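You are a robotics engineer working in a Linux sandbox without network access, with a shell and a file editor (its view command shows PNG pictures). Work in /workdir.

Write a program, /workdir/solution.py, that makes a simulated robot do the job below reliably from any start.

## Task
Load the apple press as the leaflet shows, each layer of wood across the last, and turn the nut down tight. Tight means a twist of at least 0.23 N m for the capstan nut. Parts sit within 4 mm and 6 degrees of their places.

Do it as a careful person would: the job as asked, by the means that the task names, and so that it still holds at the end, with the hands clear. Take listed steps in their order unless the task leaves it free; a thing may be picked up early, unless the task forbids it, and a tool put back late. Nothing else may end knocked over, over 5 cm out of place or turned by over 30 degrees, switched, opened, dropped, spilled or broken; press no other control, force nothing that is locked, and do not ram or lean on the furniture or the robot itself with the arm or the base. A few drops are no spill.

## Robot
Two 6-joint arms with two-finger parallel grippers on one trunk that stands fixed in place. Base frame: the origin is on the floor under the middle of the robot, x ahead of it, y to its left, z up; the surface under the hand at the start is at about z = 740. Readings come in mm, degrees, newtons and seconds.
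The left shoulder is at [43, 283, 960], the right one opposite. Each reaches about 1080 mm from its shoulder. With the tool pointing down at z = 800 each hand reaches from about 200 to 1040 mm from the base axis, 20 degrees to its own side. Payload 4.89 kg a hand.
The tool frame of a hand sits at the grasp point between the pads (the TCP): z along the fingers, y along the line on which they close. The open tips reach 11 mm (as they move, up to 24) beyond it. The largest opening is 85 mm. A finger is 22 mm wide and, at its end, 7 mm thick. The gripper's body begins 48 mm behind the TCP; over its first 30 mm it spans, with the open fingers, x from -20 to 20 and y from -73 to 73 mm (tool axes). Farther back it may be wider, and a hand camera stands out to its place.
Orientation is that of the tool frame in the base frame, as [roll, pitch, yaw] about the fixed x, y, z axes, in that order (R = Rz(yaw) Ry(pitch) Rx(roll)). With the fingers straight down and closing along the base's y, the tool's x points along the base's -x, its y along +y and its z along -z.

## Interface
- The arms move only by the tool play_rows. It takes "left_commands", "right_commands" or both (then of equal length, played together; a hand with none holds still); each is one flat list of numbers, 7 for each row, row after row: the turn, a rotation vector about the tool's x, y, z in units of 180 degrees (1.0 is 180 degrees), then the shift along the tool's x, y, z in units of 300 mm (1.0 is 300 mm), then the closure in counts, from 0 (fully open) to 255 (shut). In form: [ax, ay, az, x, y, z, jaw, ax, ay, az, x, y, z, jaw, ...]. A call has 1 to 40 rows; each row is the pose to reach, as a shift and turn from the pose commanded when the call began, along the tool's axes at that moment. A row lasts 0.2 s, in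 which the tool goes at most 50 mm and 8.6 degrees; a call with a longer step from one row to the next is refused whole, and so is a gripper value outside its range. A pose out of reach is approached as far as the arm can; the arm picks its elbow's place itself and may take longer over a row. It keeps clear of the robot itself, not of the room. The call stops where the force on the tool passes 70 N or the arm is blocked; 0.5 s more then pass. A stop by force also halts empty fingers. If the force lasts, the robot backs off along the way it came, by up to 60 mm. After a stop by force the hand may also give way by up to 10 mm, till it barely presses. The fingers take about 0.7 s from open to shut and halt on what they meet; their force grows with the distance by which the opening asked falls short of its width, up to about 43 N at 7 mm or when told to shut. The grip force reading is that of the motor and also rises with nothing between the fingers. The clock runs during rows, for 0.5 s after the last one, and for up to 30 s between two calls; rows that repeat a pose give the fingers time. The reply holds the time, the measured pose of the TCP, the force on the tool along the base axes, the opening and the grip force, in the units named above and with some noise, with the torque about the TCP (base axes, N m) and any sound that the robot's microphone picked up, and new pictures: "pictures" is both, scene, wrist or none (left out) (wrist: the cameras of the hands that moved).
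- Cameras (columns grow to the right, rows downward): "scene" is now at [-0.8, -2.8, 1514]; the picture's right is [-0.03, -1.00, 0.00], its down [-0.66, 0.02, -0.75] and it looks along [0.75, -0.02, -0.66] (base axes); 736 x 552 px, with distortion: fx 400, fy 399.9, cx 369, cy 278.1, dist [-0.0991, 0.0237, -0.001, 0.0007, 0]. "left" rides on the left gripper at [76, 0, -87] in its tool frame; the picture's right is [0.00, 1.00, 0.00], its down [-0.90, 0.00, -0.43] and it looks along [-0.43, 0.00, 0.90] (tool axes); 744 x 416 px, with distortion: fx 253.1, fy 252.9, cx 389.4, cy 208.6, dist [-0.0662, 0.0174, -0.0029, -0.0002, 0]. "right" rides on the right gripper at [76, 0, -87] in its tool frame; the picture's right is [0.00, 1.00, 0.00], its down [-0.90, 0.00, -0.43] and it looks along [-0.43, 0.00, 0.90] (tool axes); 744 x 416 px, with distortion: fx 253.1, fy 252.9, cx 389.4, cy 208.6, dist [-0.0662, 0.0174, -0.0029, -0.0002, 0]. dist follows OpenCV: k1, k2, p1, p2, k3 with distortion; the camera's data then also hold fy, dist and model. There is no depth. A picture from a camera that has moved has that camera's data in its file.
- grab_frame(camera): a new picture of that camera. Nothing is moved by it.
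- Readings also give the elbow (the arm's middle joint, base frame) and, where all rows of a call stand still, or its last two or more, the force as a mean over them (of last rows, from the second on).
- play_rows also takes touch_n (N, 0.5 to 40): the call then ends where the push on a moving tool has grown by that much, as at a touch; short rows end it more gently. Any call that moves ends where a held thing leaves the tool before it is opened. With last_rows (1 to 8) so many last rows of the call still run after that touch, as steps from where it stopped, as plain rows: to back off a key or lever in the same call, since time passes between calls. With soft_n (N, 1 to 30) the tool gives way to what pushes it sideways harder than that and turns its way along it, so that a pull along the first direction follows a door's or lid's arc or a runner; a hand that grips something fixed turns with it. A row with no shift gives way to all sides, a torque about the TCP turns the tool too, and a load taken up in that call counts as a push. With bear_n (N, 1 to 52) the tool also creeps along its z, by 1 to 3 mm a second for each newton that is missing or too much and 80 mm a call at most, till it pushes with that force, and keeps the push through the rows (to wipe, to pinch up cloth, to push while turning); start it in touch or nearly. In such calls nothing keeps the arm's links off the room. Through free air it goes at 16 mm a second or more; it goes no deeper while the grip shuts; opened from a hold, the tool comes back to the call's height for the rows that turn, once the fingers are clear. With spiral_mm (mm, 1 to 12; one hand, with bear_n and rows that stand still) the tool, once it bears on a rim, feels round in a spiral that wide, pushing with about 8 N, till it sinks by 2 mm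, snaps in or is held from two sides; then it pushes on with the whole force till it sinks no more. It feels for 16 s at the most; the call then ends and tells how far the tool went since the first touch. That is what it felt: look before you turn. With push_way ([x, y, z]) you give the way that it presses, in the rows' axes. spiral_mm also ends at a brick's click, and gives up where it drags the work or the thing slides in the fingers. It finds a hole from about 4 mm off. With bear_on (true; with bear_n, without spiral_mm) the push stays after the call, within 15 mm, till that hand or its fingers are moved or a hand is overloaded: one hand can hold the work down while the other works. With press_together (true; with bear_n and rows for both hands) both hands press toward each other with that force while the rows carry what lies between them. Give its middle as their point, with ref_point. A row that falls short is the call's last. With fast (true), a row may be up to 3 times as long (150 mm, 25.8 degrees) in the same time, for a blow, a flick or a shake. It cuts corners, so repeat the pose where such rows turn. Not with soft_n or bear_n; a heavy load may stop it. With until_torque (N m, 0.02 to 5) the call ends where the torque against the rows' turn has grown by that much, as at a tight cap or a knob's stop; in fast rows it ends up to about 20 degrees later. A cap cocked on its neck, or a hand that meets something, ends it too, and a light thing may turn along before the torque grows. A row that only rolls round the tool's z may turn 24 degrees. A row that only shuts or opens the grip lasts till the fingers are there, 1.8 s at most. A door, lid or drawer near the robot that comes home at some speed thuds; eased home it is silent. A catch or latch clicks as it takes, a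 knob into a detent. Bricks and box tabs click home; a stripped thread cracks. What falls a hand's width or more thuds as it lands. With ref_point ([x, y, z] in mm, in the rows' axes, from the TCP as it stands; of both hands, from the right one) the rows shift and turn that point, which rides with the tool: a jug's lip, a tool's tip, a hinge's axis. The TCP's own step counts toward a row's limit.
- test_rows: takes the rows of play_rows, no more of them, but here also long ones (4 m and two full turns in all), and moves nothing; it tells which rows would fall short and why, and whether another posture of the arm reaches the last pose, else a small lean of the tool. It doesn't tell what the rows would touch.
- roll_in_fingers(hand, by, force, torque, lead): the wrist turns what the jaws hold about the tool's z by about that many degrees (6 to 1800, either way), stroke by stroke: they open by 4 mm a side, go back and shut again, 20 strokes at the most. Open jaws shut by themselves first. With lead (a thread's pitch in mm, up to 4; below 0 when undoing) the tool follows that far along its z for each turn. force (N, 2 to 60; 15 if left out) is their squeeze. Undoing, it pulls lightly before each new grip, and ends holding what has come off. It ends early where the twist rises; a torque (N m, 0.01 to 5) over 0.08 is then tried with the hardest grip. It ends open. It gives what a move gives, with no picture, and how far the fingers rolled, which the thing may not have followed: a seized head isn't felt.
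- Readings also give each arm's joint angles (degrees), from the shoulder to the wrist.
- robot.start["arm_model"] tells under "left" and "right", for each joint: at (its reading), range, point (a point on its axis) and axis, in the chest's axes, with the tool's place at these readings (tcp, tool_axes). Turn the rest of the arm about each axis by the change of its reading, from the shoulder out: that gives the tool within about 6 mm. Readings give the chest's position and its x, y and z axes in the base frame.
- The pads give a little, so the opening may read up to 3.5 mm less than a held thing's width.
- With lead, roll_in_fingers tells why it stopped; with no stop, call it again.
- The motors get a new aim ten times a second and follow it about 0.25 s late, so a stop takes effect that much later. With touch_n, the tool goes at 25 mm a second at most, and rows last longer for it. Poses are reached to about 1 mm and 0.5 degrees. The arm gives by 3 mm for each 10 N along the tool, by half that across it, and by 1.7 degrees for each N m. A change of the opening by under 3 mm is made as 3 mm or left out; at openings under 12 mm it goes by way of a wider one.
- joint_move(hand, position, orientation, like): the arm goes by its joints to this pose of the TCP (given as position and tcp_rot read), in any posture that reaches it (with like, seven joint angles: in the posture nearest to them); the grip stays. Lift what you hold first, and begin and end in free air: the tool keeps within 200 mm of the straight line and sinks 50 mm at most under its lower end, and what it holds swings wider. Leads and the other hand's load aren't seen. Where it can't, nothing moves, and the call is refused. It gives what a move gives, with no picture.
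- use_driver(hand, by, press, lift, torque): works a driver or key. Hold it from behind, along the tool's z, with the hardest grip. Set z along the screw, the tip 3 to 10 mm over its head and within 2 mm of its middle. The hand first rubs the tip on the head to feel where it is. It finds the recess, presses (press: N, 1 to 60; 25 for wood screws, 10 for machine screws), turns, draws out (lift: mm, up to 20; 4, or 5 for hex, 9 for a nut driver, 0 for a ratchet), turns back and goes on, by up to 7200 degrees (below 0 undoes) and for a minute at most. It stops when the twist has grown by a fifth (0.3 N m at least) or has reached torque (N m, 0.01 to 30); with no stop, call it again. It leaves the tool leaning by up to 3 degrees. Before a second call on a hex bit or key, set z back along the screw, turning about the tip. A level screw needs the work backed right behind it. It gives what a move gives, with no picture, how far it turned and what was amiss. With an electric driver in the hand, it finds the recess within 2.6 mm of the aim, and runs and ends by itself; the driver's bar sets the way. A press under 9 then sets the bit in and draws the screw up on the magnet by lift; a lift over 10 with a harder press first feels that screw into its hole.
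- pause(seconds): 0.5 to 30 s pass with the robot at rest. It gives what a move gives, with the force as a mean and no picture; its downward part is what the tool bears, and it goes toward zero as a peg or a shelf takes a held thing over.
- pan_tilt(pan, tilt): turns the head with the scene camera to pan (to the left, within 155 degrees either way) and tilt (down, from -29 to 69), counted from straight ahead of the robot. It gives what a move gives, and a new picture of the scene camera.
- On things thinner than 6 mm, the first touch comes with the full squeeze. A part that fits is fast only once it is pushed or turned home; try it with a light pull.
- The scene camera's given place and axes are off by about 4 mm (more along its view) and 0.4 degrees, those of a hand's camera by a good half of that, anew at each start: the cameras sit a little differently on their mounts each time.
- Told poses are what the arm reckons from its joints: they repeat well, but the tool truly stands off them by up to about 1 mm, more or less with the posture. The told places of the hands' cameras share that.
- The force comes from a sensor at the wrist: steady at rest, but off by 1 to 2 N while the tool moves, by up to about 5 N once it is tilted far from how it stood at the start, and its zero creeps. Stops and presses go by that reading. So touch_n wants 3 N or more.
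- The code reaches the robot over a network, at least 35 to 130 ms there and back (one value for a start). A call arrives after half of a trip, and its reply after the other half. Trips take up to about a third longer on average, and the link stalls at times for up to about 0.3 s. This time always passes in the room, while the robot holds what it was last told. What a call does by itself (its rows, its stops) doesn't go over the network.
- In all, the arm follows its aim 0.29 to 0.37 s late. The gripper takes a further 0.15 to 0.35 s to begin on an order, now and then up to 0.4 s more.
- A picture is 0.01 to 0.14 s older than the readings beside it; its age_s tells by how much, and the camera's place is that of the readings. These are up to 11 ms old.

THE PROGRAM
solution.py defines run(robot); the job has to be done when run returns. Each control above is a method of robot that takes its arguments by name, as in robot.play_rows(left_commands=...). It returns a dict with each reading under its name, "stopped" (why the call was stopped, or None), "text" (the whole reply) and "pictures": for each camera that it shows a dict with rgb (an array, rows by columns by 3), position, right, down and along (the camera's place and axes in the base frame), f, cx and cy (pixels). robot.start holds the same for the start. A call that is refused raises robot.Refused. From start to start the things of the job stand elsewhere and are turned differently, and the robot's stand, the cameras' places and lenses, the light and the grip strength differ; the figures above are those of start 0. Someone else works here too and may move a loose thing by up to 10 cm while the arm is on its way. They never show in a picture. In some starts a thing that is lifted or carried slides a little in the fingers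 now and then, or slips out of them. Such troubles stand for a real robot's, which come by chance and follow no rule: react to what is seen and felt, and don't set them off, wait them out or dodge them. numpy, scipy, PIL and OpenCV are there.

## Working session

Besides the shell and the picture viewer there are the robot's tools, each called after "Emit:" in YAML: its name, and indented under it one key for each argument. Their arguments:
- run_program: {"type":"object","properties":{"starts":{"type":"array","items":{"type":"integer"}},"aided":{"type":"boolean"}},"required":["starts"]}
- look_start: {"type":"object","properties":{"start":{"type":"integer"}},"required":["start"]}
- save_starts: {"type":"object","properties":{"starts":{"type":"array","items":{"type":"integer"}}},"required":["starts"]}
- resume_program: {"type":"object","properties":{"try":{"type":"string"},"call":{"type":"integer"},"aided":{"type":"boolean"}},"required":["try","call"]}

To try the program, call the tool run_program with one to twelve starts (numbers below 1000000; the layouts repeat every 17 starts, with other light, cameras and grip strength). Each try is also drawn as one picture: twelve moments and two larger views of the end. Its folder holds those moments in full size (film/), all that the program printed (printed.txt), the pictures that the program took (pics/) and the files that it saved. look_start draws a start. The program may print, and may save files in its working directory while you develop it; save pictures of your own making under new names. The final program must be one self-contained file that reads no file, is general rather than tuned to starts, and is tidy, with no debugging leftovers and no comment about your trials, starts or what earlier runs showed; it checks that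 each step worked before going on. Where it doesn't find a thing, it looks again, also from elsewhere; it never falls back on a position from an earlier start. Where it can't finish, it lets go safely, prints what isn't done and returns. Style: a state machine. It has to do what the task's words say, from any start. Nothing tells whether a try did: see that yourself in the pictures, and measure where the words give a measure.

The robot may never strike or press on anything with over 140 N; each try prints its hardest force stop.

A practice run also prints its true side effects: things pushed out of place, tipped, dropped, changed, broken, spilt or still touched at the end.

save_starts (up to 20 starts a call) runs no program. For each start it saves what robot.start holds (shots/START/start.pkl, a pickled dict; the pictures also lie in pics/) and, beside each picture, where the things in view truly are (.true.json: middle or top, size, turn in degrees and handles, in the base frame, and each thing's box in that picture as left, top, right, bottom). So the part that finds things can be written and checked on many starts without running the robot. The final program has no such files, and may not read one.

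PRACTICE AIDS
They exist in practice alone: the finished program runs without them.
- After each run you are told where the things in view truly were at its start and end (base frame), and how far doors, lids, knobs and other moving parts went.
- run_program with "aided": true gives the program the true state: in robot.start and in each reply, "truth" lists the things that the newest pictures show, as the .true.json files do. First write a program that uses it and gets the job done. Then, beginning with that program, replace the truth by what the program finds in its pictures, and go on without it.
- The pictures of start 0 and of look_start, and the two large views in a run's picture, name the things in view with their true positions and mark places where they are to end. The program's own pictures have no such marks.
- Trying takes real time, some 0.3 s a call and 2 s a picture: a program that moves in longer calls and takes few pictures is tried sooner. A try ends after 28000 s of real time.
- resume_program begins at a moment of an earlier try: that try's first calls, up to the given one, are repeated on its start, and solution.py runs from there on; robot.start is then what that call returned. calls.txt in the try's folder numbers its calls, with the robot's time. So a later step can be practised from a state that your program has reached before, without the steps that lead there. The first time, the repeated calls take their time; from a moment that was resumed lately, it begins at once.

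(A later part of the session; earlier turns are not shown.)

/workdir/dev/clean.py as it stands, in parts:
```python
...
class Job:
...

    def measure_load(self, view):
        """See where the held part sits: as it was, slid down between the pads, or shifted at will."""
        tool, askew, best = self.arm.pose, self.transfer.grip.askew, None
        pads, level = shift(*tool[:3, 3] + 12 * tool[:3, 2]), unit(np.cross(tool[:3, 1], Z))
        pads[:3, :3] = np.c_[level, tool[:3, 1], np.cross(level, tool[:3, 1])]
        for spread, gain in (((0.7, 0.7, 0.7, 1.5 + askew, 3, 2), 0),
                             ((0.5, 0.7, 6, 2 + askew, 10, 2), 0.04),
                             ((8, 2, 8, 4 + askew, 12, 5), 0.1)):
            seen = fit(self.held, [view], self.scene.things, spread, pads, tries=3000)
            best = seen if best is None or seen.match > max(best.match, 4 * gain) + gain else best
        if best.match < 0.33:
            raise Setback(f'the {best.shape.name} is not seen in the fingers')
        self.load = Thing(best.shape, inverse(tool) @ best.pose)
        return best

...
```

```bash
cd /workdir && awk '/SETBACK the block is not between/{f=NR} {a[NR]=$0} END{for(i=f-10;i<f+4;i++) print a[i]}' runs/019_start36/log.txt | grep -v "grab\|follow_press\|  have" | sed 's/measure_load/load/; s/, /,/g' | cut -c1-170; for s in 36 37; do echo; awk '/== TIGHTEN/{f=NR} {a[NR]=$0} END{for(i=f-4;i<NR-5;i++) print a[i]}' runs/019_start$s/log.txt | grep -v "grab\|fit\[" | sed 's/, /,/g' | cut -c1-150; done
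```

```text
    fit[measure] block n1 m0.83 moved [-0.2,0.6,-0.0] [809.8,-419.6,750.0] yaw 0.2 tilt 0.0 | ERR [-0.2,0.4,-0.0] dyaw 0.2 true tilt 0
    fit[has_gone] block n1 m0.84 moved [-0.1,0.1,0.0] [810.0,-420.2,749.6] yaw 0.0 tilt 1.8 | ERR [0.0,0.1,-0.4] dyaw 0.0 true tilt 0
    fit[has_gone] block n1 m0.74 moved [-0.2,-1.1,-0.5] [809.4,-359.1,750.4] yaw 0.2 tilt 2.5 | ERR [-0.6,0.5,0.4] dyaw 0.2 true tilt 0
    fit[measure] block n4 m0.84 moved [-0.1,0.0,0.1] [810.0,-420.3,749.7] yaw 0.1 tilt 1.8 | ERR [-0.0,0.1,-0.3] dyaw 0.1 true tilt 0
    fit[measure] block n4 m0.82 moved [-0.1,0.6,-0.1] [809.9,-419.8,749.9] yaw 0.1 tilt 0.1 | ERR [-0.1,0.3,-0.1] dyaw 0.1 true tilt 0
== GRASP at call 151
  #152 t328 play 2  r [769.7,-419.6,828.8] [-179.9,12.2,-179.8] w38.4 F[-0.2,0.1,0.2] T[-0.03,-0.02,0.01]
  #153 t329 play 3  r [769.7,-419.5,828.8] [-179.9,12.2,-179.8] w38.4 F[-0.12,0.08,0.36] T[-0.01,0.0,0.0]
  #154 t332 play 10 {'touch_n': 5.0} r [778.5,-419.6,783.8] [-179.9,11.6,179.6] w38.4 F[-0.3,0.2,0.2] T[-0.03,-0.04,0.01]
  #155 t334 play 3  r [778.5,-419.7,783.7] [-179.9,11.7,179.7] w0.0 F[-0.2,0.07,0.37] T[0.0,-0.01,0.02]
** SETBACK the block is not between the fingers
== RECOVER at call 155
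  #156 t336 play 3  r [778.5,-419.7,783.7] [-179.9,11.7,179.7] w6.0 F[-0.25,0.07,0.4] T[-0.03,-0.05,0.01]
  #157 t338 play 7  r [772.0,-419.6,815.4] [-179.9,11.7,179.6] w6.0 F[0.0,0.1,0.0] T[0.0,-0.01,-0.01]

  #365 t793 play 3  r [776.4,-160.9,949.0] [179.9,0.2,5.0] w31.6 F[-0.82,-0.06,0.2] T[-0.05,-0.11,0.03]
  #366 t795 play 21 {'until_torque': 0.13} r [776.1,-163.4,949.0] [179.8,0.1,-49.2] w30.8 F[-1.2,-1.0,0.5] T[0.02,0.07,-0.11] !! stopped in row 8 (rig
  #367 t797 play 3  r [776.1,-163.4,949.0] [179.8,0.1,-48.6] w35.6 F[-0.82,-0.46,-0.12] T[0.06,-0.11,-0.01]
  #368 t799 play 7  r [776.2,-163.4,980.3] [179.8,0.1,-48.6] w35.6 F[-0.9,-0.4,-0.2] T[0.05,-0.14,-0.02]
== TIGHTEN at call 368
  #369 t804 play 21  r [776.9,-161.4,984.9] [-180.0,0.1,158.9] w46.4 F[-0.9,-0.7,0.1] T[0.1,-0.15,0.0]
  #371 t805 play 2  r [773.5,-160.4,981.4] [180.0,0.1,163.5] w46.4 F[-1.0,-0.8,0.1] T[0.12,-0.16,0.0]
  #372 t807 play 7 {'touch_n': 5.0} r [774.0,-160.3,948.1] [-179.9,-0.4,163.5] w46.4 F[-0.7,-0.6,0.1] T[0.08,-0.13,0.01]
  #373 t809 play 3  r [773.9,-160.8,948.1] [-179.8,-0.4,163.7] w30.4 F[-1.47,-1.97,0.33] T[0.06,-0.1,0.01]
  #374 t811 play 6  r [773.9,-160.8,948.1] [-179.8,-0.4,159.9] w30.4 F[-0.78,-0.84,0.44] T[0.12,-0.25,0.11]
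  #375 t812 play 6  r [773.9,-160.8,948.0] [-179.8,-0.4,155.9] w30.4 F[-0.82,-0.7,0.45] T[0.09,-0.26,0.12]
  #376 t814 play 6  r [773.9,-160.8,948.0] [-179.8,-0.4,151.8] w30.4 F[-0.82,-0.69,0.44] T[0.04,-0.04,0.15]
  #377 t816 play 6  r [773.9,-160.8,948.0] [-179.8,-0.4,148.1] w30.4 F[-0.6,-0.68,0.63] T[0.09,-0.03,0.17]
  #378 t818 play 6  r [773.9,-160.9,948.0] [-179.8,-0.4,144.3] w30.4 F[-0.37,-0.43,0.71] T[0.09,-0.26,0.2]
  #379 t820 play 6  r [774.0,-160.9,948.0] [-179.8,-0.4,140.1] w30.4 F[-0.59,-0.95,0.6] T[0.15,-0.36,0.25]
  #380 t822 play 6  r [774.1,-161.0,947.9] [-179.8,-0.3,136.3] w30.4 F[-0.61,-1.04,0.54] T[-0.02,0.01,0.33]
  #381 t824 play 6  r [774.0,-160.9,947.9] [-179.8,-0.3,132.2] w31.2 F[-1.73,-2.7,0.54] T[0.11,-0.36,0.32]
  #382 t826 play 6  r [773.9,-160.8,947.9] [-179.8,-0.3,128.4] w31.2 F[-1.49,-0.56,0.41] T[0.16,-0.38,0.3]
  #383 t828 play 6  r [773.9,-160.8,947.8] [-179.8,-0.3,124.1] w31.6 F[-1.0,-0.68,0.17] T[0.2,-0.34,0.24]
  #384 t829 play 6  r [773.8,-160.5,947.8] [-179.8,-0.4,120.4] w32.0 F[-1.49,0.4,0.13] T[0.14,-0.22,0.2]
  #385 t831 play 6  r [773.8,-160.6,947.8] [-179.8,-0.4,115.9] w32.0 F[-0.79,-0.52,0.43] T[0.16,-0.26,0.17]
  #386 t833 play 6  r [773.8,-160.5,947.8] [-179.9,-0.4,111.9] w31.6 F[-0.76,-0.14,0.44] T[0.1,-0.16,0.15]
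  #387 t835 play 6  r [773.8,-160.4,947.8] [-179.9,-0.4,108.1] w31.6 F[-0.72,-0.15,0.12] T[0.01,-0.02,0.04]
  #388 t837 play 6  r [773.8,-160.3,947.8] [-179.9,-0.5,103.9] w31.2 F[-0.83,-0.15,0.16] T[0.07,-0.02,0.02]
  #389 t839 play 6  r [773.9,-160.4,947.8] [-179.9,-0.5,99.5] w30.4 F[-0.78,-0.45,0.35] T[0.05,-0.17,0.03]
  #390 t841 play 6  r [773.9,-160.8,947.9] [180.0,-0.4,96.5] w30.8 F[-1.03,-2.5,0.61] T[0.01,-0.58,0.35]
  #391 t842 play 6  r [773.9,-160.8,947.8] [179.9,-0.5,92.6] w30.8 F[-0.96,-1.32,0.67] T[0.09,-0.01,0.56]
  #392 t844 play 3  r [773.9,-160.8,947.8] [179.9,-0.5,91.6] w36.4 F[-0.93,-0.7,0.1] T[0.08,-0.17,0.0]
  #393 t846 play 7  r [773.8,-160.7,980.1] [179.9,-0.5,91.6] w36.4 F[-0.8,-0.3,-0.5] T[0.04,-0.13,-0.01]

  #476 t1095 play 3  r [780.7,-96.0,950.2] [-179.7,0.1,-86.2] w32.0 F[4.36,0.82,1.06] T[0.03,-0.07,0.0]
  #477 t1101 play 21 {'until_torque': 0.13} r [777.6,-92.5,949.5] [-179.9,-0.1,138.9] w30.4 F[0.4,-0.1,0.6] T[0.15,-0.12,-0.09] !! stopped in row 19 (
  #478 t1103 play 3  r [777.6,-92.5,949.5] [-179.9,-0.1,139.1] w35.2 F[-0.25,-0.7,0.62] T[0.12,-0.04,-0.01]
  #479 t1105 play 7  r [777.7,-92.6,981.7] [-179.9,-0.1,139.1] w35.2 F[-0.1,-0.4,0.2] T[0.05,-0.01,-0.03]
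== TIGHTEN at call 479
  #480 t1110 play 20  r [778.5,-95.8,986.0] [179.9,0.0,-62.9] w47.1 F[0.1,-0.2,0.3] T[0.04,0.03,0.0]
  #481 t1111 play 2  r [779.6,-95.7,985.9] [179.9,0.0,-55.1] w47.1 F[0.5,-0.3,0.7] T[0.05,0.08,0.0]
  #483 t1112 play 3  r [779.5,-96.9,982.1] [179.9,0.0,-41.0] w47.1 F[-0.1,-0.3,1.1] T[0.05,0.0,0.0]
  #484 t1114 play 7 {'touch_n': 5.0} r [779.5,-95.8,950.6] [179.9,0.0,-41.0] w47.1 F[-0.8,-0.4,0.8] T[0.07,-0.1,-0.01]
  #485 t1116 play 3  r [780.2,-95.0,950.6] [-179.6,0.0,-41.0] w30.4 F[1.23,0.53,0.4] T[0.15,0.0,0.0]
  #486 t1118 play 6  r [780.2,-95.0,950.5] [-179.6,0.0,-44.5] w30.4 F[4.25,3.93,0.68] T[-0.12,0.0,0.09]
  #487 t1120 play 6  r [780.2,-95.0,950.5] [-179.5,0.0,-48.4] w30.4 F[0.83,2.87,1.53] T[0.08,-0.07,0.12]
  #488 t1122 play 6  r [780.3,-95.0,950.5] [-179.5,0.1,-52.6] w30.4 F[0.68,2.29,1.6] T[0.17,-0.13,0.14]
  #489 t1124 play 6  r [780.3,-94.9,950.5] [-179.5,0.1,-56.4] w30.4 F[0.83,2.68,0.89] T[0.1,-0.12,0.15]
  #490 t1126 play 6  r [780.3,-94.8,950.5] [-179.6,0.1,-60.3] w30.4 F[0.85,2.78,1.31] T[0.13,-0.12,0.18]
  #491 t1128 play 6  r [780.3,-94.8,950.4] [-179.6,0.1,-64.2] w30.4 F[1.36,2.65,0.79] T[0.11,-0.11,0.23]
  #492 t1130 play 6  r [780.4,-94.8,950.4] [-179.6,0.1,-68.1] w30.8 F[1.87,5.09,0.79] T[0.17,0.2,0.27]
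  #493 t1132 play 6  r [780.9,-95.7,950.3] [-179.6,0.1,-72.5] w31.3 F[0.7,2.64,1.23] T[0.04,0.06,0.21]
  #494 t1134 play 6  r [781.0,-96.7,950.3] [-179.6,0.1,-76.2] w31.5 F[0.95,0.75,0.67] T[0.07,-0.08,0.16]
  #495 t1136 play 6  r [780.9,-96.8,950.3] [-179.7,0.1,-80.4] w31.5 F[0.03,-0.63,0.57] T[0.03,0.14,0.16]
  #496 t1138 play 6  r [780.8,-96.7,950.2] [-179.8,0.1,-84.3] w32.0 F[-0.16,0.16,0.81] T[0.04,-0.1,0.12]
  #497 t1140 play 6  r [780.8,-96.8,950.2] [-179.8,0.1,-88.7] w32.0 F[-0.49,-0.13,0.42] T[-0.02,0.08,0.07]
  #498 t1142 play 6  r [780.6,-96.6,950.2] [-179.6,0.1,-92.8] w31.5 F[0.4,0.8,0.71] T[0.02,0.02,0.01]
  #499 t1144 play 6  r [780.5,-96.9,950.2] [-179.7,0.1,-96.7] w31.3 F[0.05,0.37,0.67] T[0.04,-0.05,-0.04]
  #500 t1146 play 6  r [780.5,-96.7,950.4] [-179.8,0.1,-100.9] w30.8 F[-0.6,-0.18,0.63] T[0.1,0.06,-0.08]
  #501 t1148 play 6  r [780.6,-96.6,950.4] [180.0,0.1,-104.3] w30.8 F[2.43,2.32,0.95] T[-0.01,0.34,0.3]
  #502 t1149 play 6  r [780.3,-96.1,950.2] [-179.8,0.0,-107.8] w30.8 F[2.19,2.99,0.91] T[0.18,0.31,0.47]
  #503 t1151 play 3  r [780.5,-97.2,950.4] [-179.8,0.0,-108.9] w36.3 F[0.92,0.68,0.37] T[-0.04,0.13,0.0]
  #504 t1153 play 7  r [780.5,-97.0,982.2] [-179.8,0.0,-108.9] w36.3 F[0.7,-0.2,-0.3] T[0.04,0.11,-0.01]
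```

```bash
cd /workdir && cat > w/t19.py <<'EOF'
import re,sys,collections,numpy as np
D=collections.defaultdict(list)
for run in sys.argv[1:]:
    grp=[]
    for l in open(f'/workdir/runs/{run}/log.txt'):
        m=re.match(r'\s+fit\[measure_load\] (.*) n1 m([\d.]+) .*tilt ([\d.]+) \| ERR (\[.*?\]) dyaw (\S+) true tilt (\d+)',l)
        if m:
            grp.append((m.group(1),float(m.group(2)),np.linalg.norm(eval(m.group(4))),float(m.group(3)),int(m.group(6))))
            if len(grp)==3:
                best=grp[0]
                for g,gain in zip(grp[1:],(0.04,0.1)):
                    if g[1]>max(best[1],4*gain)+gain: best=g
                D[best[0]].append((best[1],best[2],best[3],best[4],run[-2:])); grp=[]
for k,v in D.items():
    good=[x[0] for x in v if x[1]<4]; print(k,len(v),'good min/5%/med',np.round(np.percentile(good,[0,5,50]),2),'err med/90',np.round(np.percentile([x[1] for x in v],[50,90]),1),'bad',[(x[0],round(x[1]),x[2],x[3],x[4]) for x in v if x[1]>=4][:8])
EOF
python3 w/t19.py $(ls runs | grep "^01[79]")
```

```text
bag 51 good min/5%/med [0.52 0.57 0.62] err med/90 [1.2 2.4] bad [(0.11, 222, 10.1, 0, '25')]
cage 24 good min/5%/med [0.63 0.66 0.69] err med/90 [ 1.  19.9] bad [(0.35, 19, 3.5, 9, '25'), (0.36, 20, 1.9, 11, '25'), (0.36, 24, 3.9, 14, '41'), (0.27, 43, 3.7, 30, '41')]
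half-moon board 46 good min/5%/med [0.45 0.53 0.66] err med/90 [1.2 2.2] bad []
block 41 good min/5%/med [0.63 0.66 0.77] err med/90 [0.9 1.9] bad []
beam 16 good min/5%/med [0.68 0.68 0.76] err med/90 [2.3 3.1] bad []
washer 19 good min/5%/med [0.57 0.58 0.66] err med/90 [2.2 2.6] bad []
nut 28 good min/5%/med [0.39 0.4  0.56] err med/90 [2.1 2.5] bad []
```

```bash
cd /workdir; wc -l src/*.py; cat dev/mode.txt; cat dev/resume.txt; ls runs | tail -20; cat src/10_head.py src/20_shapes.py
```

```text
   90 src/10_head.py
  250 src/20_shapes.py
  220 src/30_vision.py
  187 src/40_search.py
  145 src/50_arm.py
  287 src/60_plan.py
  692 src/70_job.py
 1871 total
none
/workdir/w/res_flip.py
014_start2
015_start0
015_start10
015_start16
015_start6
016_start17
016_start23
016_start27
016_start33
017_start18
017_start21
017_start25
017_start32
018_start32
019_start35
019_start36
019_start37
019_start39
019_start41
019_start47
"""Load the apple press as its leaflet shows and turn the capstan nut down tight.

The parts are found by matching their outlines in the cameras' pictures, grasps are chosen with a
model of the arms and the table, and a state machine carries out and checks one step at a time.
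Units are mm, degrees and newtons; poses are 4 x 4 matrices in the base frame.
"""
import itertools
import math
from contextlib import suppress
from dataclasses import dataclass, field
from enum import Enum, auto
from functools import lru_cache, reduce

import cv2
import numpy as np
from scipy import fft, ndimage
from scipy.spatial.transform import Rotation


class Setback(Exception):
    """A step did not work; the job recovers from it if it can."""


# ---------------------------------------------------------------------------------------------
# Poses
# ---------------------------------------------------------------------------------------------

X, Y, Z = np.eye(3)
TABLE = 740.0


def shift(x=0.0, y=0.0, z=0.0):
    pose = np.eye(4)
    pose[:3, 3] = x, y, z
    return pose


def turn(axis, degrees=1.0):
    pose = np.eye(4)
    pose[:3, :3] = cv2.Rodrigues(np.radians(degrees) * np.asarray(axis, float))[0]
    return pose


def inverse(pose):
    return np.linalg.inv(pose)


def carry(pose, points):
    """The points of a frame, seen from outside; pose may be a stack of poses."""
    return points @ np.swapaxes(pose[..., :3, :3], -1, -2) + pose[..., None, :3, 3]


def unit(vectors):
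    return vectors / np.maximum(np.linalg.norm(vectors, axis=-1, keepdims=True), 1e-9)


def nudged(pose, step, pivot):
    """The pose shifted by step[:3] and turned by step[3:] about the pivot."""
    return shift(*(pivot + step[:3])) @ turn(step[3:]) @ shift(*-pivot) @ pose


def raised(pose, height):
    return shift(z=height) @ pose


def backed(tool, distance):
    return tool @ shift(z=-distance)


def turn_vector(pose):
    return Rotation.from_matrix(pose[:3, :3]).as_rotvec(degrees=True)


def yaw_of(pose):
    return math.degrees(math.atan2(pose[1, 0], pose[0, 0]))


def tilt_of(pose):
    return math.degrees(math.acos(np.clip(pose[2, 2], -1, 1)))


def wrapped(degrees, period=360.0):
    return (degrees + period / 2) % period - period / 2


def apart(a, b):
    return float(np.linalg.norm(a[:3, 3] - b[:3, 3]))


DOWN = turn(Y, 180)
# ---------------------------------------------------------------------------------------------
# Shapes: a signed distance and a list of edge samples (point, tangent, rounding), about the
# middle of the underside
# ---------------------------------------------------------------------------------------------

def span(value, low, high):
    return np.maximum(low - value, value - high)


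def within(*gaps):
    """Signed distance to the solid in which all the gaps are negative."""
    outside = np.sqrt(sum(np.maximum(gap, 0) ** 2 for gap in gaps))
    return outside + np.minimum(reduce(np.maximum, gaps), 0)


def union(*distances):
    return reduce(np.minimum, distances)


def samples(points, tangents, rounding):
    """Edge samples. A rounded edge shows as an outline on either side of its middle line."""
    rows = np.hstack([points, np.broadcast_to(tangents, points.shape)])
    sides = (rounding, -rounding) if rounding else (0,)
    return np.vstack([np.c_[rows, np.full(len(rows), side)] for side in sides])


def line(start, end, rounding=0.0, gap=4.0):
    start, way = np.array(start, float), np.subtract(end, start)
    count = max(1, round(np.linalg.norm(way) / gap))
    return samples(start + np.outer((np.arange(count) + 0.5) / count, way), unit(way), rounding)


def arc(radius, z, rounding=0.0, gap=4.0, sweep=360.0):
    count = round(math.radians(sweep) * (radius + rounding) / gap)
    angle = np.radians(sweep) * (np.arange(count) + 0.5) / count
    cos, sin = np.cos(angle), np.sin(angle)
    points = np.c_[radius * cos, radius * sin, np.full(count, z)]
    return samples(points, np.c_[-sin, cos, 0 * cos], rounding)


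def box(xs, ys, zs, gap=4.0):
    corners = list(itertools.product(xs, ys, zs))
    return np.vstack([line(a, b, gap=gap) for a, b in itertools.combinations(corners, 2)
                      if np.count_nonzero(np.subtract(a, b)) == 1])


def moved(edges, pose):
    return np.c_[carry(pose, edges[:, :3]), edges[:, 3:6] @ pose[:3, :3].T, edges[:, 6]]


def around(edges, count):
    """Copies of the edges, spread evenly round the z axis."""
    return np.vstack([moved(edges, turn(Z, 360 * k / count)) for k in range(count)])


@dataclass(eq=False)
class Shape:
    """period: the turn after which it looks the same (0 if round). levels: the heights of its
    clearest edges. least: the match from which it counts as found. rests: the poses in which it
    can lie, the upright one first."""
    name: str
    solid: object
    edges: np.ndarray
    period: float
    height: float
    levels: tuple = ()
    least: float = 0.45
    rests: tuple = (shift(),)

    def __post_init__(self):
        points, tangents, rounding = np.hsplit(self.edges, [3, 6])
        sideways = unit(np.cross(tangents, Z + X / 100))
        ways = sideways, np.cross(tangents, sideways)
        self.points = np.unique(np.vstack([points + rounding * way for way in ways]), axis=0)
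        self.middle = np.array([0, points[:, 1].mean(), self.height / 2])
        self.radius = np.linalg.norm(self.points - self.middle, axis=1).max()

    def distance(self, points):
        x, y, z = np.moveaxis(points, -1, 0)
        return self.solid(x, y, z, np.sqrt(x * x + y * y))


PAN = Shape(
    'pan',
    lambda x, y, z, r: union(within(r - 107, span(z, 32, 40)),
                             within(span(r, 105.5, 111.7), span(z, 34, 57.5)),
                             within(r - 14, span(z, 40, 54)),
                             within(r - 5.5, span(z, 40, 198)) - 2),
    np.vstack([arc(105.5, 57.5, gap=7), arc(111.7, 57.5, gap=7), arc(102, 40, gap=7), arc(20, 40),
               line((0, 0, 58), (0, 0, 196), 7.5), arc(5.5, 200, gap=2)]),
    period=0, height=200, levels=(57,), least=0.35)

SPOUT = Shape(
    'spout',
    lambda x, y, z, r: within(span(x, 108, 130), abs(y) - 4, span(z, 34, 42)),
    np.vstack([line((111, 0, 43), (121, 0, 41), 6.2, gap=2),
               line((121, 0, 41), (131, 0, 32), 6.2, gap=2), line((134, -5, 37), (134, 5, 37))]),
    period=360, height=50)

BAG = Shape(
    'bag',
    lambda x, y, z, r: within(span(r, 29, 55.5), span(z, 8, 25)) - 8,
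    np.vstack([arc(55.5, 25, 8), arc(55.5, 8, 8), arc(29, 25, 8, gap=5), arc(29, 8, 8, gap=5),
               arc(25.5, 33), around(line((26, 0, 33), (55, 0, 33), gap=3), 6)]),
    period=60, height=33, levels=(27,))

CAGE = Shape(
    'cage',
    lambda x, y, z, r: within(span(r, 67.5, 75.5), span(z, 0, 85)),
    np.vstack([around(box((67.5, 75.5), (-8.3, 8.3), (0, 85), gap=16), 22)]
              + [arc(77, z, gap=12) for z in (10, 25, 60, 75)]),
    period=360 / 22, height=85, levels=(85,))

BOARD = Shape(
    'half-moon board',
    lambda x, y, z, r: union(within(span(r, 10, 63), -y, span(z, 0, 10)),
                             within(abs(x) - 45, span(y, 24, 40), span(z, 0, 26))),
    np.vstack([box((-45, 45), (24, 40), (10, 26))]
              + [arc(r, z, sweep=180) for r in (10, 63) for z in (0, 10)]
              + [around(line((10, 0, z), (63, 0, z)), 2) for z in (0, 10)]),
    period=360, height=26, levels=(16,), least=0.48)

BLOCK = Shape(
    'block',
    lambda x, y, z, r: within(abs(x) - 49.8, abs(y) - 10.8, span(z, 0.2, 21.8)),
    box((-49.8, 49.8), (-10.8, 10.8), (0.2, 21.8)),
    period=180, height=22, levels=(22,), least=0.54)

BEAM = Shape(
    'beam',
    lambda x, y, z, r: within(abs(x) - 51.85, abs(y) - 16.85, span(z, 0.15, 19.85), 9 - r),
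    np.vstack([box((-51.85, 51.85), (-16.85, 16.85), (0.15, 19.85))]
              + [arc(9, z, gap=2) for z in (0.15, 19.85)]),
    period=180, height=20, levels=(20,), least=0.56,
    rests=(shift(), shift(0, 10, 17) @ turn(X, 90)))

WASHER = Shape(
    'washer',
    lambda x, y, z, r: within(span(r, 9, 20.65), span(z, 0, 7)),
    np.vstack([arc(r, z, gap=2.5) for r in (9, 20.65) for z in (0, 7)]),
    period=0, height=7, levels=(7,), least=0.55)

NUT = Shape(
    'nut',
    lambda x, y, z, r: union(within(span(r, 8.2, 15.8), span(z, 1.2, 28.8)),
                             within(span(abs(x), 12, 40), np.hypot(y, z - 20.2) - 5.3),
                             within(span(abs(x), 38.4, 42.2), np.hypot(y, z - 20.2) - 4) - 3.6),
    np.vstack([arc(r, z, gap=3) for r, z in ((9.6, 0), (15.8, 1.2), (15.8, 28.8), (8.2, 30))]
              + [line((0, 0, 1.2), (0, 0, 28.8), 15.8, gap=3)]
              + [around(moved(edges, shift(z=20.2) @ turn(Y, 90)), 2) for edges in (
                  line((0, 0, 16), (0, 0, 33), 5.3, gap=2.5), arc(4, 38.4, 3.6, gap=3),
                  line((0, 0, 38.4), (0, 0, 42.2), 7.6, gap=1.5), arc(4, 42.2, 3.6, gap=3))]),
    period=180, height=30, levels=(22,), least=0.52,
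    rests=(shift(), shift(0, 15, 15.8) @ turn(X, 90), shift(z=30) @ turn(Y, 180)))

SLATE = Shape(
    'slate',
    lambda x, y, z, r: within(abs(x) - 140, abs(y) - 145, span(z, 0, 10)),
    box((-140, 140), (-145, 145), (0, 10), gap=10),
    period=180, height=10, levels=(5,))

RAILS = Shape(
    'rails',
    lambda x, y, z, r: within(abs(x) - 30, span(abs(y), 9, 17), span(z, 0, 8)),
    around(box((-30, 30), (9, 17), (0, 8)), 2),
    period=180, height=8)

LEAFLET = Shape(
    'leaflet',
    lambda x, y, z, r: within(abs(y) - 210, -z, (x - 94) * 0.876 + z * 0.483,
                              (-x - 97) * 0.986 + z * 0.167),
    np.vstack([line((x, -210, z), (x, 210, z), gap=10) for x, z in ((94, 0), (-52, 265), (-97, 0))]
              + [line((94, y, 0), (-52, y, 265), gap=10) for y in (-210, 210)]),
    period=360, height=265, levels=(0, 265))

CLOTH = Shape(
    'cloth',
    lambda x, y, z, r: within(0.87 * (r - 105) + 0.5 * z, span(z, 0, 108)),
    arc(105, 0, gap=20),
    period=0, height=108)

# The pads of the open hand as its own camera sees them, in the tool frame.
PADS = Shape(
    'pads',
    lambda x, y, z, r: np.ones_like(x),
    np.vstack([line(*np.multiply(ends, (1, side, 1)), gap=1.5) for side in (1, -1) for ends in (
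        [(11, 44.1, -25), (11, 44.1, 7)], [(11, 49.25, -25), (11, 49.25, 7)],
        [(-10.5, 42.5, -22), (-10.5, 42.5, 7)], [(-8, 42.5, 10.2), (7, 42.5, 10.2)],
        [(11, 44.5, 7.15), (11, 48.5, 7.15)], [(11, 44.5, -26.8), (11, 48.5, -26.8)])]),
    period=360, height=0)


@dataclass(eq=False)
class Thing:
    """A shape at a pose. match is the share of its outline that the views bore out."""
    shape: Shape
    pose: np.ndarray
    match: float = 0.0
    views: list = field(default_factory=list)

    @property
    def middle(self):
        return carry(self.pose, self.shape.middle[None])[0]

    @property
    def points(self):
        return carry(self.pose, self.shape.points)

    @property
    def toppled(self):
        """The number of the rest that it is nearest to; 0 if it is upright."""
        return int(np.argmax([self.pose[2, :3] @ rest[2, :3] for rest in self.shape.rests]))

    def distance(self, points):
        return self.shape.distance((points - self.pose[:3, 3]) @ self.pose[:3, :3])


def clearance(points, things, limit):
    """Each point's distance from the nearest of the things, counted up to the limit."""
    gaps = np.full(points.shape[:-1], float(limit))
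    for thing in things:
        near = ((points - thing.middle) ** 2).sum(-1) < (thing.shape.radius + limit) ** 2
        if near.any():
            gaps[near] = np.minimum(gaps[near], thing.distance(points[near]))
    return gaps


def fingertip(width):
    """How far the fingertips reach beyond the TCP at this opening."""
    return math.sqrt(57.5 ** 2 - (width / 2 - 5.7) ** 2) - 33.0


def gripper_pieces(width):
    """The hand as convex pieces in the tool frame: (x range, outline in y and z), both sides."""
    pad, tip = width / 2, fingertip(width)
    finger = [
        ((-11, 11), [(pad, tip), (pad + 7, tip), (pad + 12.5, tip - 6), (pad + 12.5, tip - 38),
                     (pad, tip - 38)]),
        ((-13.5, 13.5), [(pad + 8, tip - 30), (pad + 30, tip - 42), (pad + 32, tip - 52),
                         (pad, tip - 52), (pad, tip - 38)]),
        ((-19.5, 19.5), [(pad + 2, tip - 46), (pad + 13, tip - 46), (19, -88), (7, -84)]),
        ((-11, 11), [(pad + 18, tip - 46), (pad + 32, tip - 48), (64 + pad / 4, -73), (38, -100),
                     (25, -95)])]
    mirrored = [(xs, [(-y, z) for y, z in outline]) for xs, outline in finger]
    body = [((-20, 20), [(-13, -53), (13, -53), (26, -64), (26, -72), (-26, -72), (-26, -64)]),
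            ((-24, 24), [(-38, -72), (38, -72), (38, -100), (-38, -100)]),
            ((-38, 38), [(-38, -90), (38, -90), (38, -190), (-38, -190)]),
            ((-55, -30), [(-20, -80), (20, -80), (20, -116), (-20, -116)]),
            ((38, 98), [(-22, -74), (22, -74), (22, -112), (-22, -112)])]
    return finger + mirrored + body
```

```bash
cd /workdir; cat src/60_plan.py
```

```text
# ---------------------------------------------------------------------------------------------
# Planning: grips, routes and places to look from
# ---------------------------------------------------------------------------------------------

STANDOFF = 85.0
WITHDRAW = 32.0
PUSH_RUN_UP = 8.0
OVER_PARTS = TABLE + 125
OVER_SPINDLE = TABLE + PAN.height


@dataclass(eq=False)
class Grip:
    """The tool's pose in a part's frame, the part's width there, and the opening to come with.

    askew: how far the pads stand off the part's faces. release: the pose, seen from its place,
    in which the part is let go.
    """
    pose: np.ndarray
    width: float
    opening: float
    cost: float
    askew: float
    release: np.ndarray


def pinches(frame, width, cost, leans=(0,), gaps=(16, 8), rolls=(0, -8, 8, -15, 15), release=shift()):
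    """Grips with the fingertips no lower than the frame's origin, closing along its y."""
    for lean, gap, roll, flip in itertools.product(leans, gaps, rolls, (0, 180)):
        lift = 11 * math.sin(math.radians(abs(lean))) + width / 4 * math.sin(math.radians(abs(roll)))
        tips = frame @ shift(z=lift) @ turn(Y, lean) @ turn(X, roll) @ turn(Z, flip)
        yield Grip(tips @ DOWN @ shift(z=-fingertip(width)), width, width + gap,
                   cost + (lean / 20) ** 2 + 2 * (gap < gaps[0]) + 1.2 * abs(roll), abs(roll), release)


def tipped(angle, y, z=0.0):
    """Tipped about a line along x."""
    return shift(0, y, z) @ turn(X, angle) @ shift(0, -y, -z)


@lru_cache(None)
def grips_for(shape, toppled=0):
    """A bag is let go tipped, so that the finger in its hole keeps off the spindle. A toppled part
    is let go tipped so far that it falls upright, or else onto its side."""
    leans = (0, -12, 12, -22, 22, -32, 32)
    spun = [turn(Z, spin) for spin in range(0, 360, 15)]
    ground = inverse(shape.rests[toppled])
    kinds = {
        BEAM: (pinches(ground @ shift(x, 0, 21), 20, (x / 15) ** 2, leans, release=tipped(45, -17))
               for x in range(-30, 31, 10)),
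        NUT: [pinches(ground @ shift(z=19), 30, 0, leans[:5],
                      release=tipped(35, -15) if toppled == 1 else tipped(30, -15) @ NUT.rests[1])]
    } if toppled else {
        BAG: (pinches(spin @ shift(0, 41, 14) @ turn(X, -18), 48, 0, gaps=(12,), rolls=(0,),
                      release=spin @ shift(0, 2.5, 1.5) @ tipped(-11, 55.5, 8) @ inverse(spin))
              for spin in spun),
        CAGE: (pinches(turn(Z, slat * CAGE.period) @ shift(72, 0, 69) @ turn(Z, 90), 11, 0,
                       gaps=(17,), rolls=(0, -8, 8)) for slat in range(22)),
        BOARD: (pinches(shift(x, 32, 12), 16, (x / 25) ** 2, leans) for x in range(-30, 31, 6)),
        BLOCK: (pinches(shift(x, 0, z), 22, (x / 25) ** 2 + z / 5, leans)
                for x in range(-36, 37, 9) for z in (4, 9)),
        BEAM: (pinches(shift(x, 0, z), 34, (x / 15) ** 2 + z / 5, leans)
               for x in range(-30, 31, 10) for z in (3.5, 8)),
        WASHER: (pinches(spin @ shift(-lean / 3, 0, 2.5), 42, abs(lean) / 5, (lean,), (14, 7), (0,))
                 for spin in spun[:12] for lean in (0, -7, 7, -13, 13)),
        NUT: (pinches(turn(Z, spin) @ shift(z=5), 31, (spin / 20) ** 2, leans[:5], rolls=(0, -8, 8))
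              for spin in (0, -14, 14, -28, 28))}
    return [grip for kind in kinds[shape] for grip in kind]


def lookalikes(shape, pose):
    """The poses in which a part would count as lying at this one."""
    period = 20 if shape in (WASHER, NUT) else shape.period
    return [pose @ turn(Z, k * period) for k in range(round(360 / period))]


def gaps_along(arm, poses, points, things):
    """How near the tool's points and the arm's links come to the table and to each thing."""
    poses = np.array(poses)
    points, links = carry(poses, points), arm.posture(poses)[2]
    gaps = [points[..., 2].min() - TABLE]
    for thing in things:
        gap = min(clearance(points, [thing], 30).min(),
                  clearance(links, [thing], 30 + LINK_RADIUS).min() - LINK_RADIUS)
        gaps.append(max(gap, 2) if thing.shape is CLOTH else gap - 3 * (thing.shape is LEAFLET))
    return np.array(gaps)


def crowding(arm, poses, width, things):
    """The cost of taking the hand through these poses; infinite if it would touch something."""
    gaps = gaps_along(arm, poses, hand_points(round(width)), things)
    return np.inf if gaps.min() < 0.3 else np.maximum(10 / (gaps + 0.5) - 0.5, 0).sum()


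def picking_cost(arm, thing, grip, things):
    tool = thing.pose @ grip.pose
    way_in = [backed(tool, distance) for distance in (0, 12, 30, 55)]
    way_out = [raised(tool, height) for height in (0, 20, 50)]
    return (crowding(arm, way_in, grip.opening, things)
            + crowding(arm, way_out, grip.width, [other for other in things if other is not thing]))


def placing_cost(arm, tool, width, things):
    way = [raised(tool, height) for height in (0, 12, 25, 40, 60, 85)]
    way += [raised(backed(tool, WITHDRAW), height) for height in (0, 30, 60)]
    return crowding(arm, way + [backed(tool, WITHDRAW / 2)], width + 5, things)


@dataclass(eq=False)
class Transfer:
    """Which arm takes which thing by which grip, and where the thing is set down."""
    arm: Arm
    thing: Thing
    grip: Grip
    target: np.ndarray
    cost: float = 0.0


def plan_transfer(arms, thing, targets, clear_height, things, shunned):
    """The cheapest way to bring the thing to one of the targets, coming down from clear_height."""
    if not targets:
        return None
    grips = grips_for(thing.shape, thing.toppled)
    picks = thing.pose @ np.array([grip.pose for grip in grips])
    places = np.array(targets)[:, None] @ np.array([grip.release @ grip.pose for grip in grips])
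    hovers = raised(places, clear_height - targets[0][2, 3])
    grip_costs = np.array([grip.cost + 4 * shunned.count(grip) for grip in grips])
    costs = np.array([grip_costs + arm.strain(picks) + 0.15 * arm.strain(raised(picks, 50))
                      + 0.15 * arm.strain(backed(picks, 45))
                      + 0.3 * arm.strain(places) + arm.strain(hovers) for arm in arms])
    others = [other for other in things if other is not thing]
    pick = lru_cache(None)(lambda a, g: picking_cost(arms[a], thing, grips[g], things))
    best, tried = None, 0
    for flat in np.argsort(costs, axis=None):
        a, t, g = np.unravel_index(flat, costs.shape)
        limit = best.cost if best else np.inf
        if costs[a, t, g] >= limit or tried + pick.cache_info().currsize > (300 if best else 2500):
            break
        cost = costs[a, t, g] + pick(a, g)
        if cost < limit:
            tried += 1
            cost += placing_cost(arms[a], places[t, g], grips[g].width, others)
        if cost < limit:
            best = Transfer(arms[a], thing, grips[g], targets[t] @ grips[g].release, cost)
    return best


def resting_places(shape, things):
    """Poses on free patches of the slates, those that both arms reach most easily first."""
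    others = [thing for thing in things if thing.shape is not SLATE]
    inset = np.linspace(-1, 1, 7) * (135 - shape.radius)
    spots = [slate.pose @ shift(x, y, SLATE.height) for slate in things if slate.shape is SLATE
             for x in inset for y in inset]
    free = [spot for spot in spots
            if clearance(raised(spot, 8)[None, :3, 3], others, 200)[0] > shape.radius + 20]
    free.sort(key=lambda spot: spot[0, 3] + abs(spot[1, 3]))
    return [spot @ turn(Z, yaw) @ shift(*-shape.middle[:2])
            for spot in free[::4][:4] for yaw in range(0, 360, 30)]


@dataclass(eq=False)
class Push:
    """A level stroke of the shut fingers against a thing."""
    thing: Thing
    start: np.ndarray
    end: np.ndarray
    cost: float
    arm: Arm = None


def centring_pushes(bag, centre):
    """Pushes that bring a bag to the centre."""
    x, y, _ = bag.middle - centre
    side = shift(*centre[:2], bag.pose[2, 3]) @ turn(Z, math.degrees(math.atan2(y, x)))
    for (lean, radius), flip in itertools.product(((18, 70.3), (8, 72.3), (0, 74.3)), (90, 270)):
        end = backed(side @ shift(radius, 0, 13) @ turn(Y, lean) @ turn(Z, flip) @ DOWN, fingertip(0))
        yield Push(bag, shift(*(math.hypot(x, y) + PUSH_RUN_UP) * side[:3, 0]) @ end, end, -lean / 4)


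def freeing_pushes(thing, things):
    """Pushes that bring a hemmed-in part out into the open."""
    others = [other for other in things if other is not thing]
    tall = [other for other in others if other.shape is not SLATE]
    low, high = thing.points[:, 2].min(), thing.points[:, 2].max()
    points = np.vstack([thing.points, thing.points * (1, 1, 0) + (TABLE + 36) * Z])  # not under the pan
    at_first = min(clearance(points, others, 0).min(), 0)
    for heading, distance in itertools.product(range(0, 360, 20), (35, 65)):
        frame = shift(*thing.middle[:2]) @ turn(Z, heading)
        way = points + np.linspace(0, distance, 7)[1:, None, None] * frame[:3, 0]
        if clearance(way, others, 0).min() < at_first - 3 or way[..., 0].min() < AREA[0][0] + 70:
            continue
        local = carry(inverse(frame), points)
        rear = local[abs(local[:, 1]) < 14, 0].min()
        cost = 40 - clearance(way[-1], tall, 40).min() + distance / 20
        for z, (yaw, back) in itertools.product({low + 4, max(low + 4, high - 10)},
                                                ((0, 15), (0, 21), (90, 12))):
            for grip in pinches(frame @ shift(rear - back, 0, z) @ turn(Z, yaw), 0, cost,
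                                (0, -15, 15, -30, 30), gaps=(0,), rolls=(0,)):
                end = shift(*(distance + PUSH_RUN_UP) * frame[:3, 0]) @ grip.pose
                yield Push(thing, grip.pose, end, grip.cost)


def plan_push(arms, pushes, things):
    """The cheapest of the pushes for which there is room, or None."""
    pushes, best = list(pushes), None
    if not pushes:
        return None
    starts, ends = np.array([(push.start, push.end) for push in pushes]).swapaxes(0, 1)
    costs = np.array([arm.strain(starts) + arm.strain(raised(starts, 70)) + arm.strain(ends)
                      + apart(arm.pose, starts[0]) / 200 + [push.cost for push in pushes]
                      for arm in arms])
    for flat in np.argsort(costs, axis=None):
        a, k = np.unravel_index(flat, costs.shape)
        push, limit = pushes[k], best.cost if best else np.inf
        if costs[a, k] >= limit:
            break
        cost = costs[a, k] + crowding(arms[a], [raised(push.start, z) for z in (0, 20, 45, 70)], 0, things)
        if cost < limit:
            cost += crowding(arms[a], glide(push.start, push.end, 20), 0,
                             [other for other in things if other is not push.thing])
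        if cost < limit:
            best = Push(push.thing, push.start, push.end, cost, arms[a])
    return best


def plan_stroke(arms, nut, things, wanted):
    """The arm, grip and angle with which the nut can be turned farthest clockwise in one go."""
    grips = [grip for grip in grips_for(NUT) if not grip.askew]
    angles = np.arange(-5, wanted + 10, 5)
    tools = (nut.pose @ np.array([turn(Z, -angle) for angle in angles]))[None] \
        @ np.array([grip.pose for grip in grips])[:, None]
    options = []
    for arm in arms:
        strains, rolls = arm.strain(tools), arm.posture(tools)[1]
        fine = np.isfinite(strains) & (abs(np.diff(rolls, prepend=rolls[:, :1])) < 90)
        fine &= np.isfinite(arm.strain(backed(tools, WITHDRAW)))
        for grip, count, strain in zip(grips, np.cumprod(fine, 1).sum(1), strains[:, 1]):
            if count > 6:
                cost = 25 * grip.cost + 2 * strain + apart(arm.pose, nut.pose) / 5 - angles[count - 2]
                options.append((cost, arm, grip, angles[count - 2]))
    for _, arm, grip, angle in sorted(options, key=lambda option: option[0]):
        if picking_cost(arm, nut, grip, things) < 20:
            return arm, grip, angle
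    raise Setback('the nut cannot be reached')


def plan_route(arm, goal, things, load=None):
    """Poses that lead the hand, and its load (a thing in the tool frame), round everything."""
    widths = [arm.width] if load else [arm.width, arm.opening]
    points = np.vstack([hand_points(round(width))[::3] for width in widths]
                       + ([load.points[::2]] if load else []))
    ends = [arm.pose, goal]
    at_ends = np.minimum(*(gaps_along(arm, [end], points, things) for end in ends))
    lowest = [carry(end, points)[:, 2].min() for end in ends]
    floor = OVER_PARTS if apart(*ends) > 120 else min(lowest)
    ways = itertools.product((0, 60, 130, 200), (0, 50, 110, 170), (0, 30), (0, 40))
    for inward, extra, about_tool, long_way in sorted(ways, key=sum):
        corners = [shift(*inward * arm.homeward(end)) @ raised(end, max(floor + extra - low, 0))
                   for end, low in zip(ends, lowest)]
        legs = [(arm.pose, corners[0], False), (*corners, long_way), (corners[1], goal, False)]
        axis = goal[:3, 2] if about_tool else Z
        poses = [pose for a, b, far_round in legs if far_round or not np.allclose(a, b)
                 for pose in glide(a, b, 30 if load else 45, 8, axis, far_round) + [b]] or [goal]
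        if arm.can_follow(poses) and all(gaps_along(arm, poses, points, things)
                                         >= np.minimum(at_ends - 3, 22)):
            return poses
    raise Setback(f'no free way for the {arm.side} arm')


def plan_lookout(arms, point, distance, things, earlier=()):
    """An arm and a pose from which its camera sees the point, from another side than earlier views."""
    aim = shift(*-np.array([76 - 0.33 * distance, 0, -87 + 0.94 * distance]))
    poses = np.array([shift(*point) @ turn(Z, yaw) @ turn(Y, lean) @ turn(X, roll) @ DOWN @ aim
                      for yaw in range(0, 360, 20) for lean in (0, -12, 12, -24, 24)
                      for roll in (0, -15, 15)])
    eyes = carry(poses, np.array([[76.0, 0, -87]]))[:, 0]
    sights = unit(eyes - point)
    common = 6 * (1 + poses[:, 2, 2]) + 8 * (1 - sights[:, 2])
    for view in earlier:
        common += 6 * np.exp(20 * (sights @ unit(view.pose[:3, 3] - point) - 1))
    costs = np.array([common + arm.strain(poses) + np.linalg.norm(poses[:, :3, 3] - arm.pose[:3, 3], axis=1) / 400
                      + abs(arm.posture(poses)[1] - arm.posture(arm.pose)[1]) / 200 for arm in arms])
    for flat in np.argsort(costs, axis=None)[:np.isfinite(costs).sum()]:
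        a, k = np.unravel_index(flat, costs.shape)
        if gaps_along(arms[a], [poses[k]], hand_points(round(OPEN)), things).min() > 20:
            return arms[a], poses[k]
    raise Setback('no place to look from')
```

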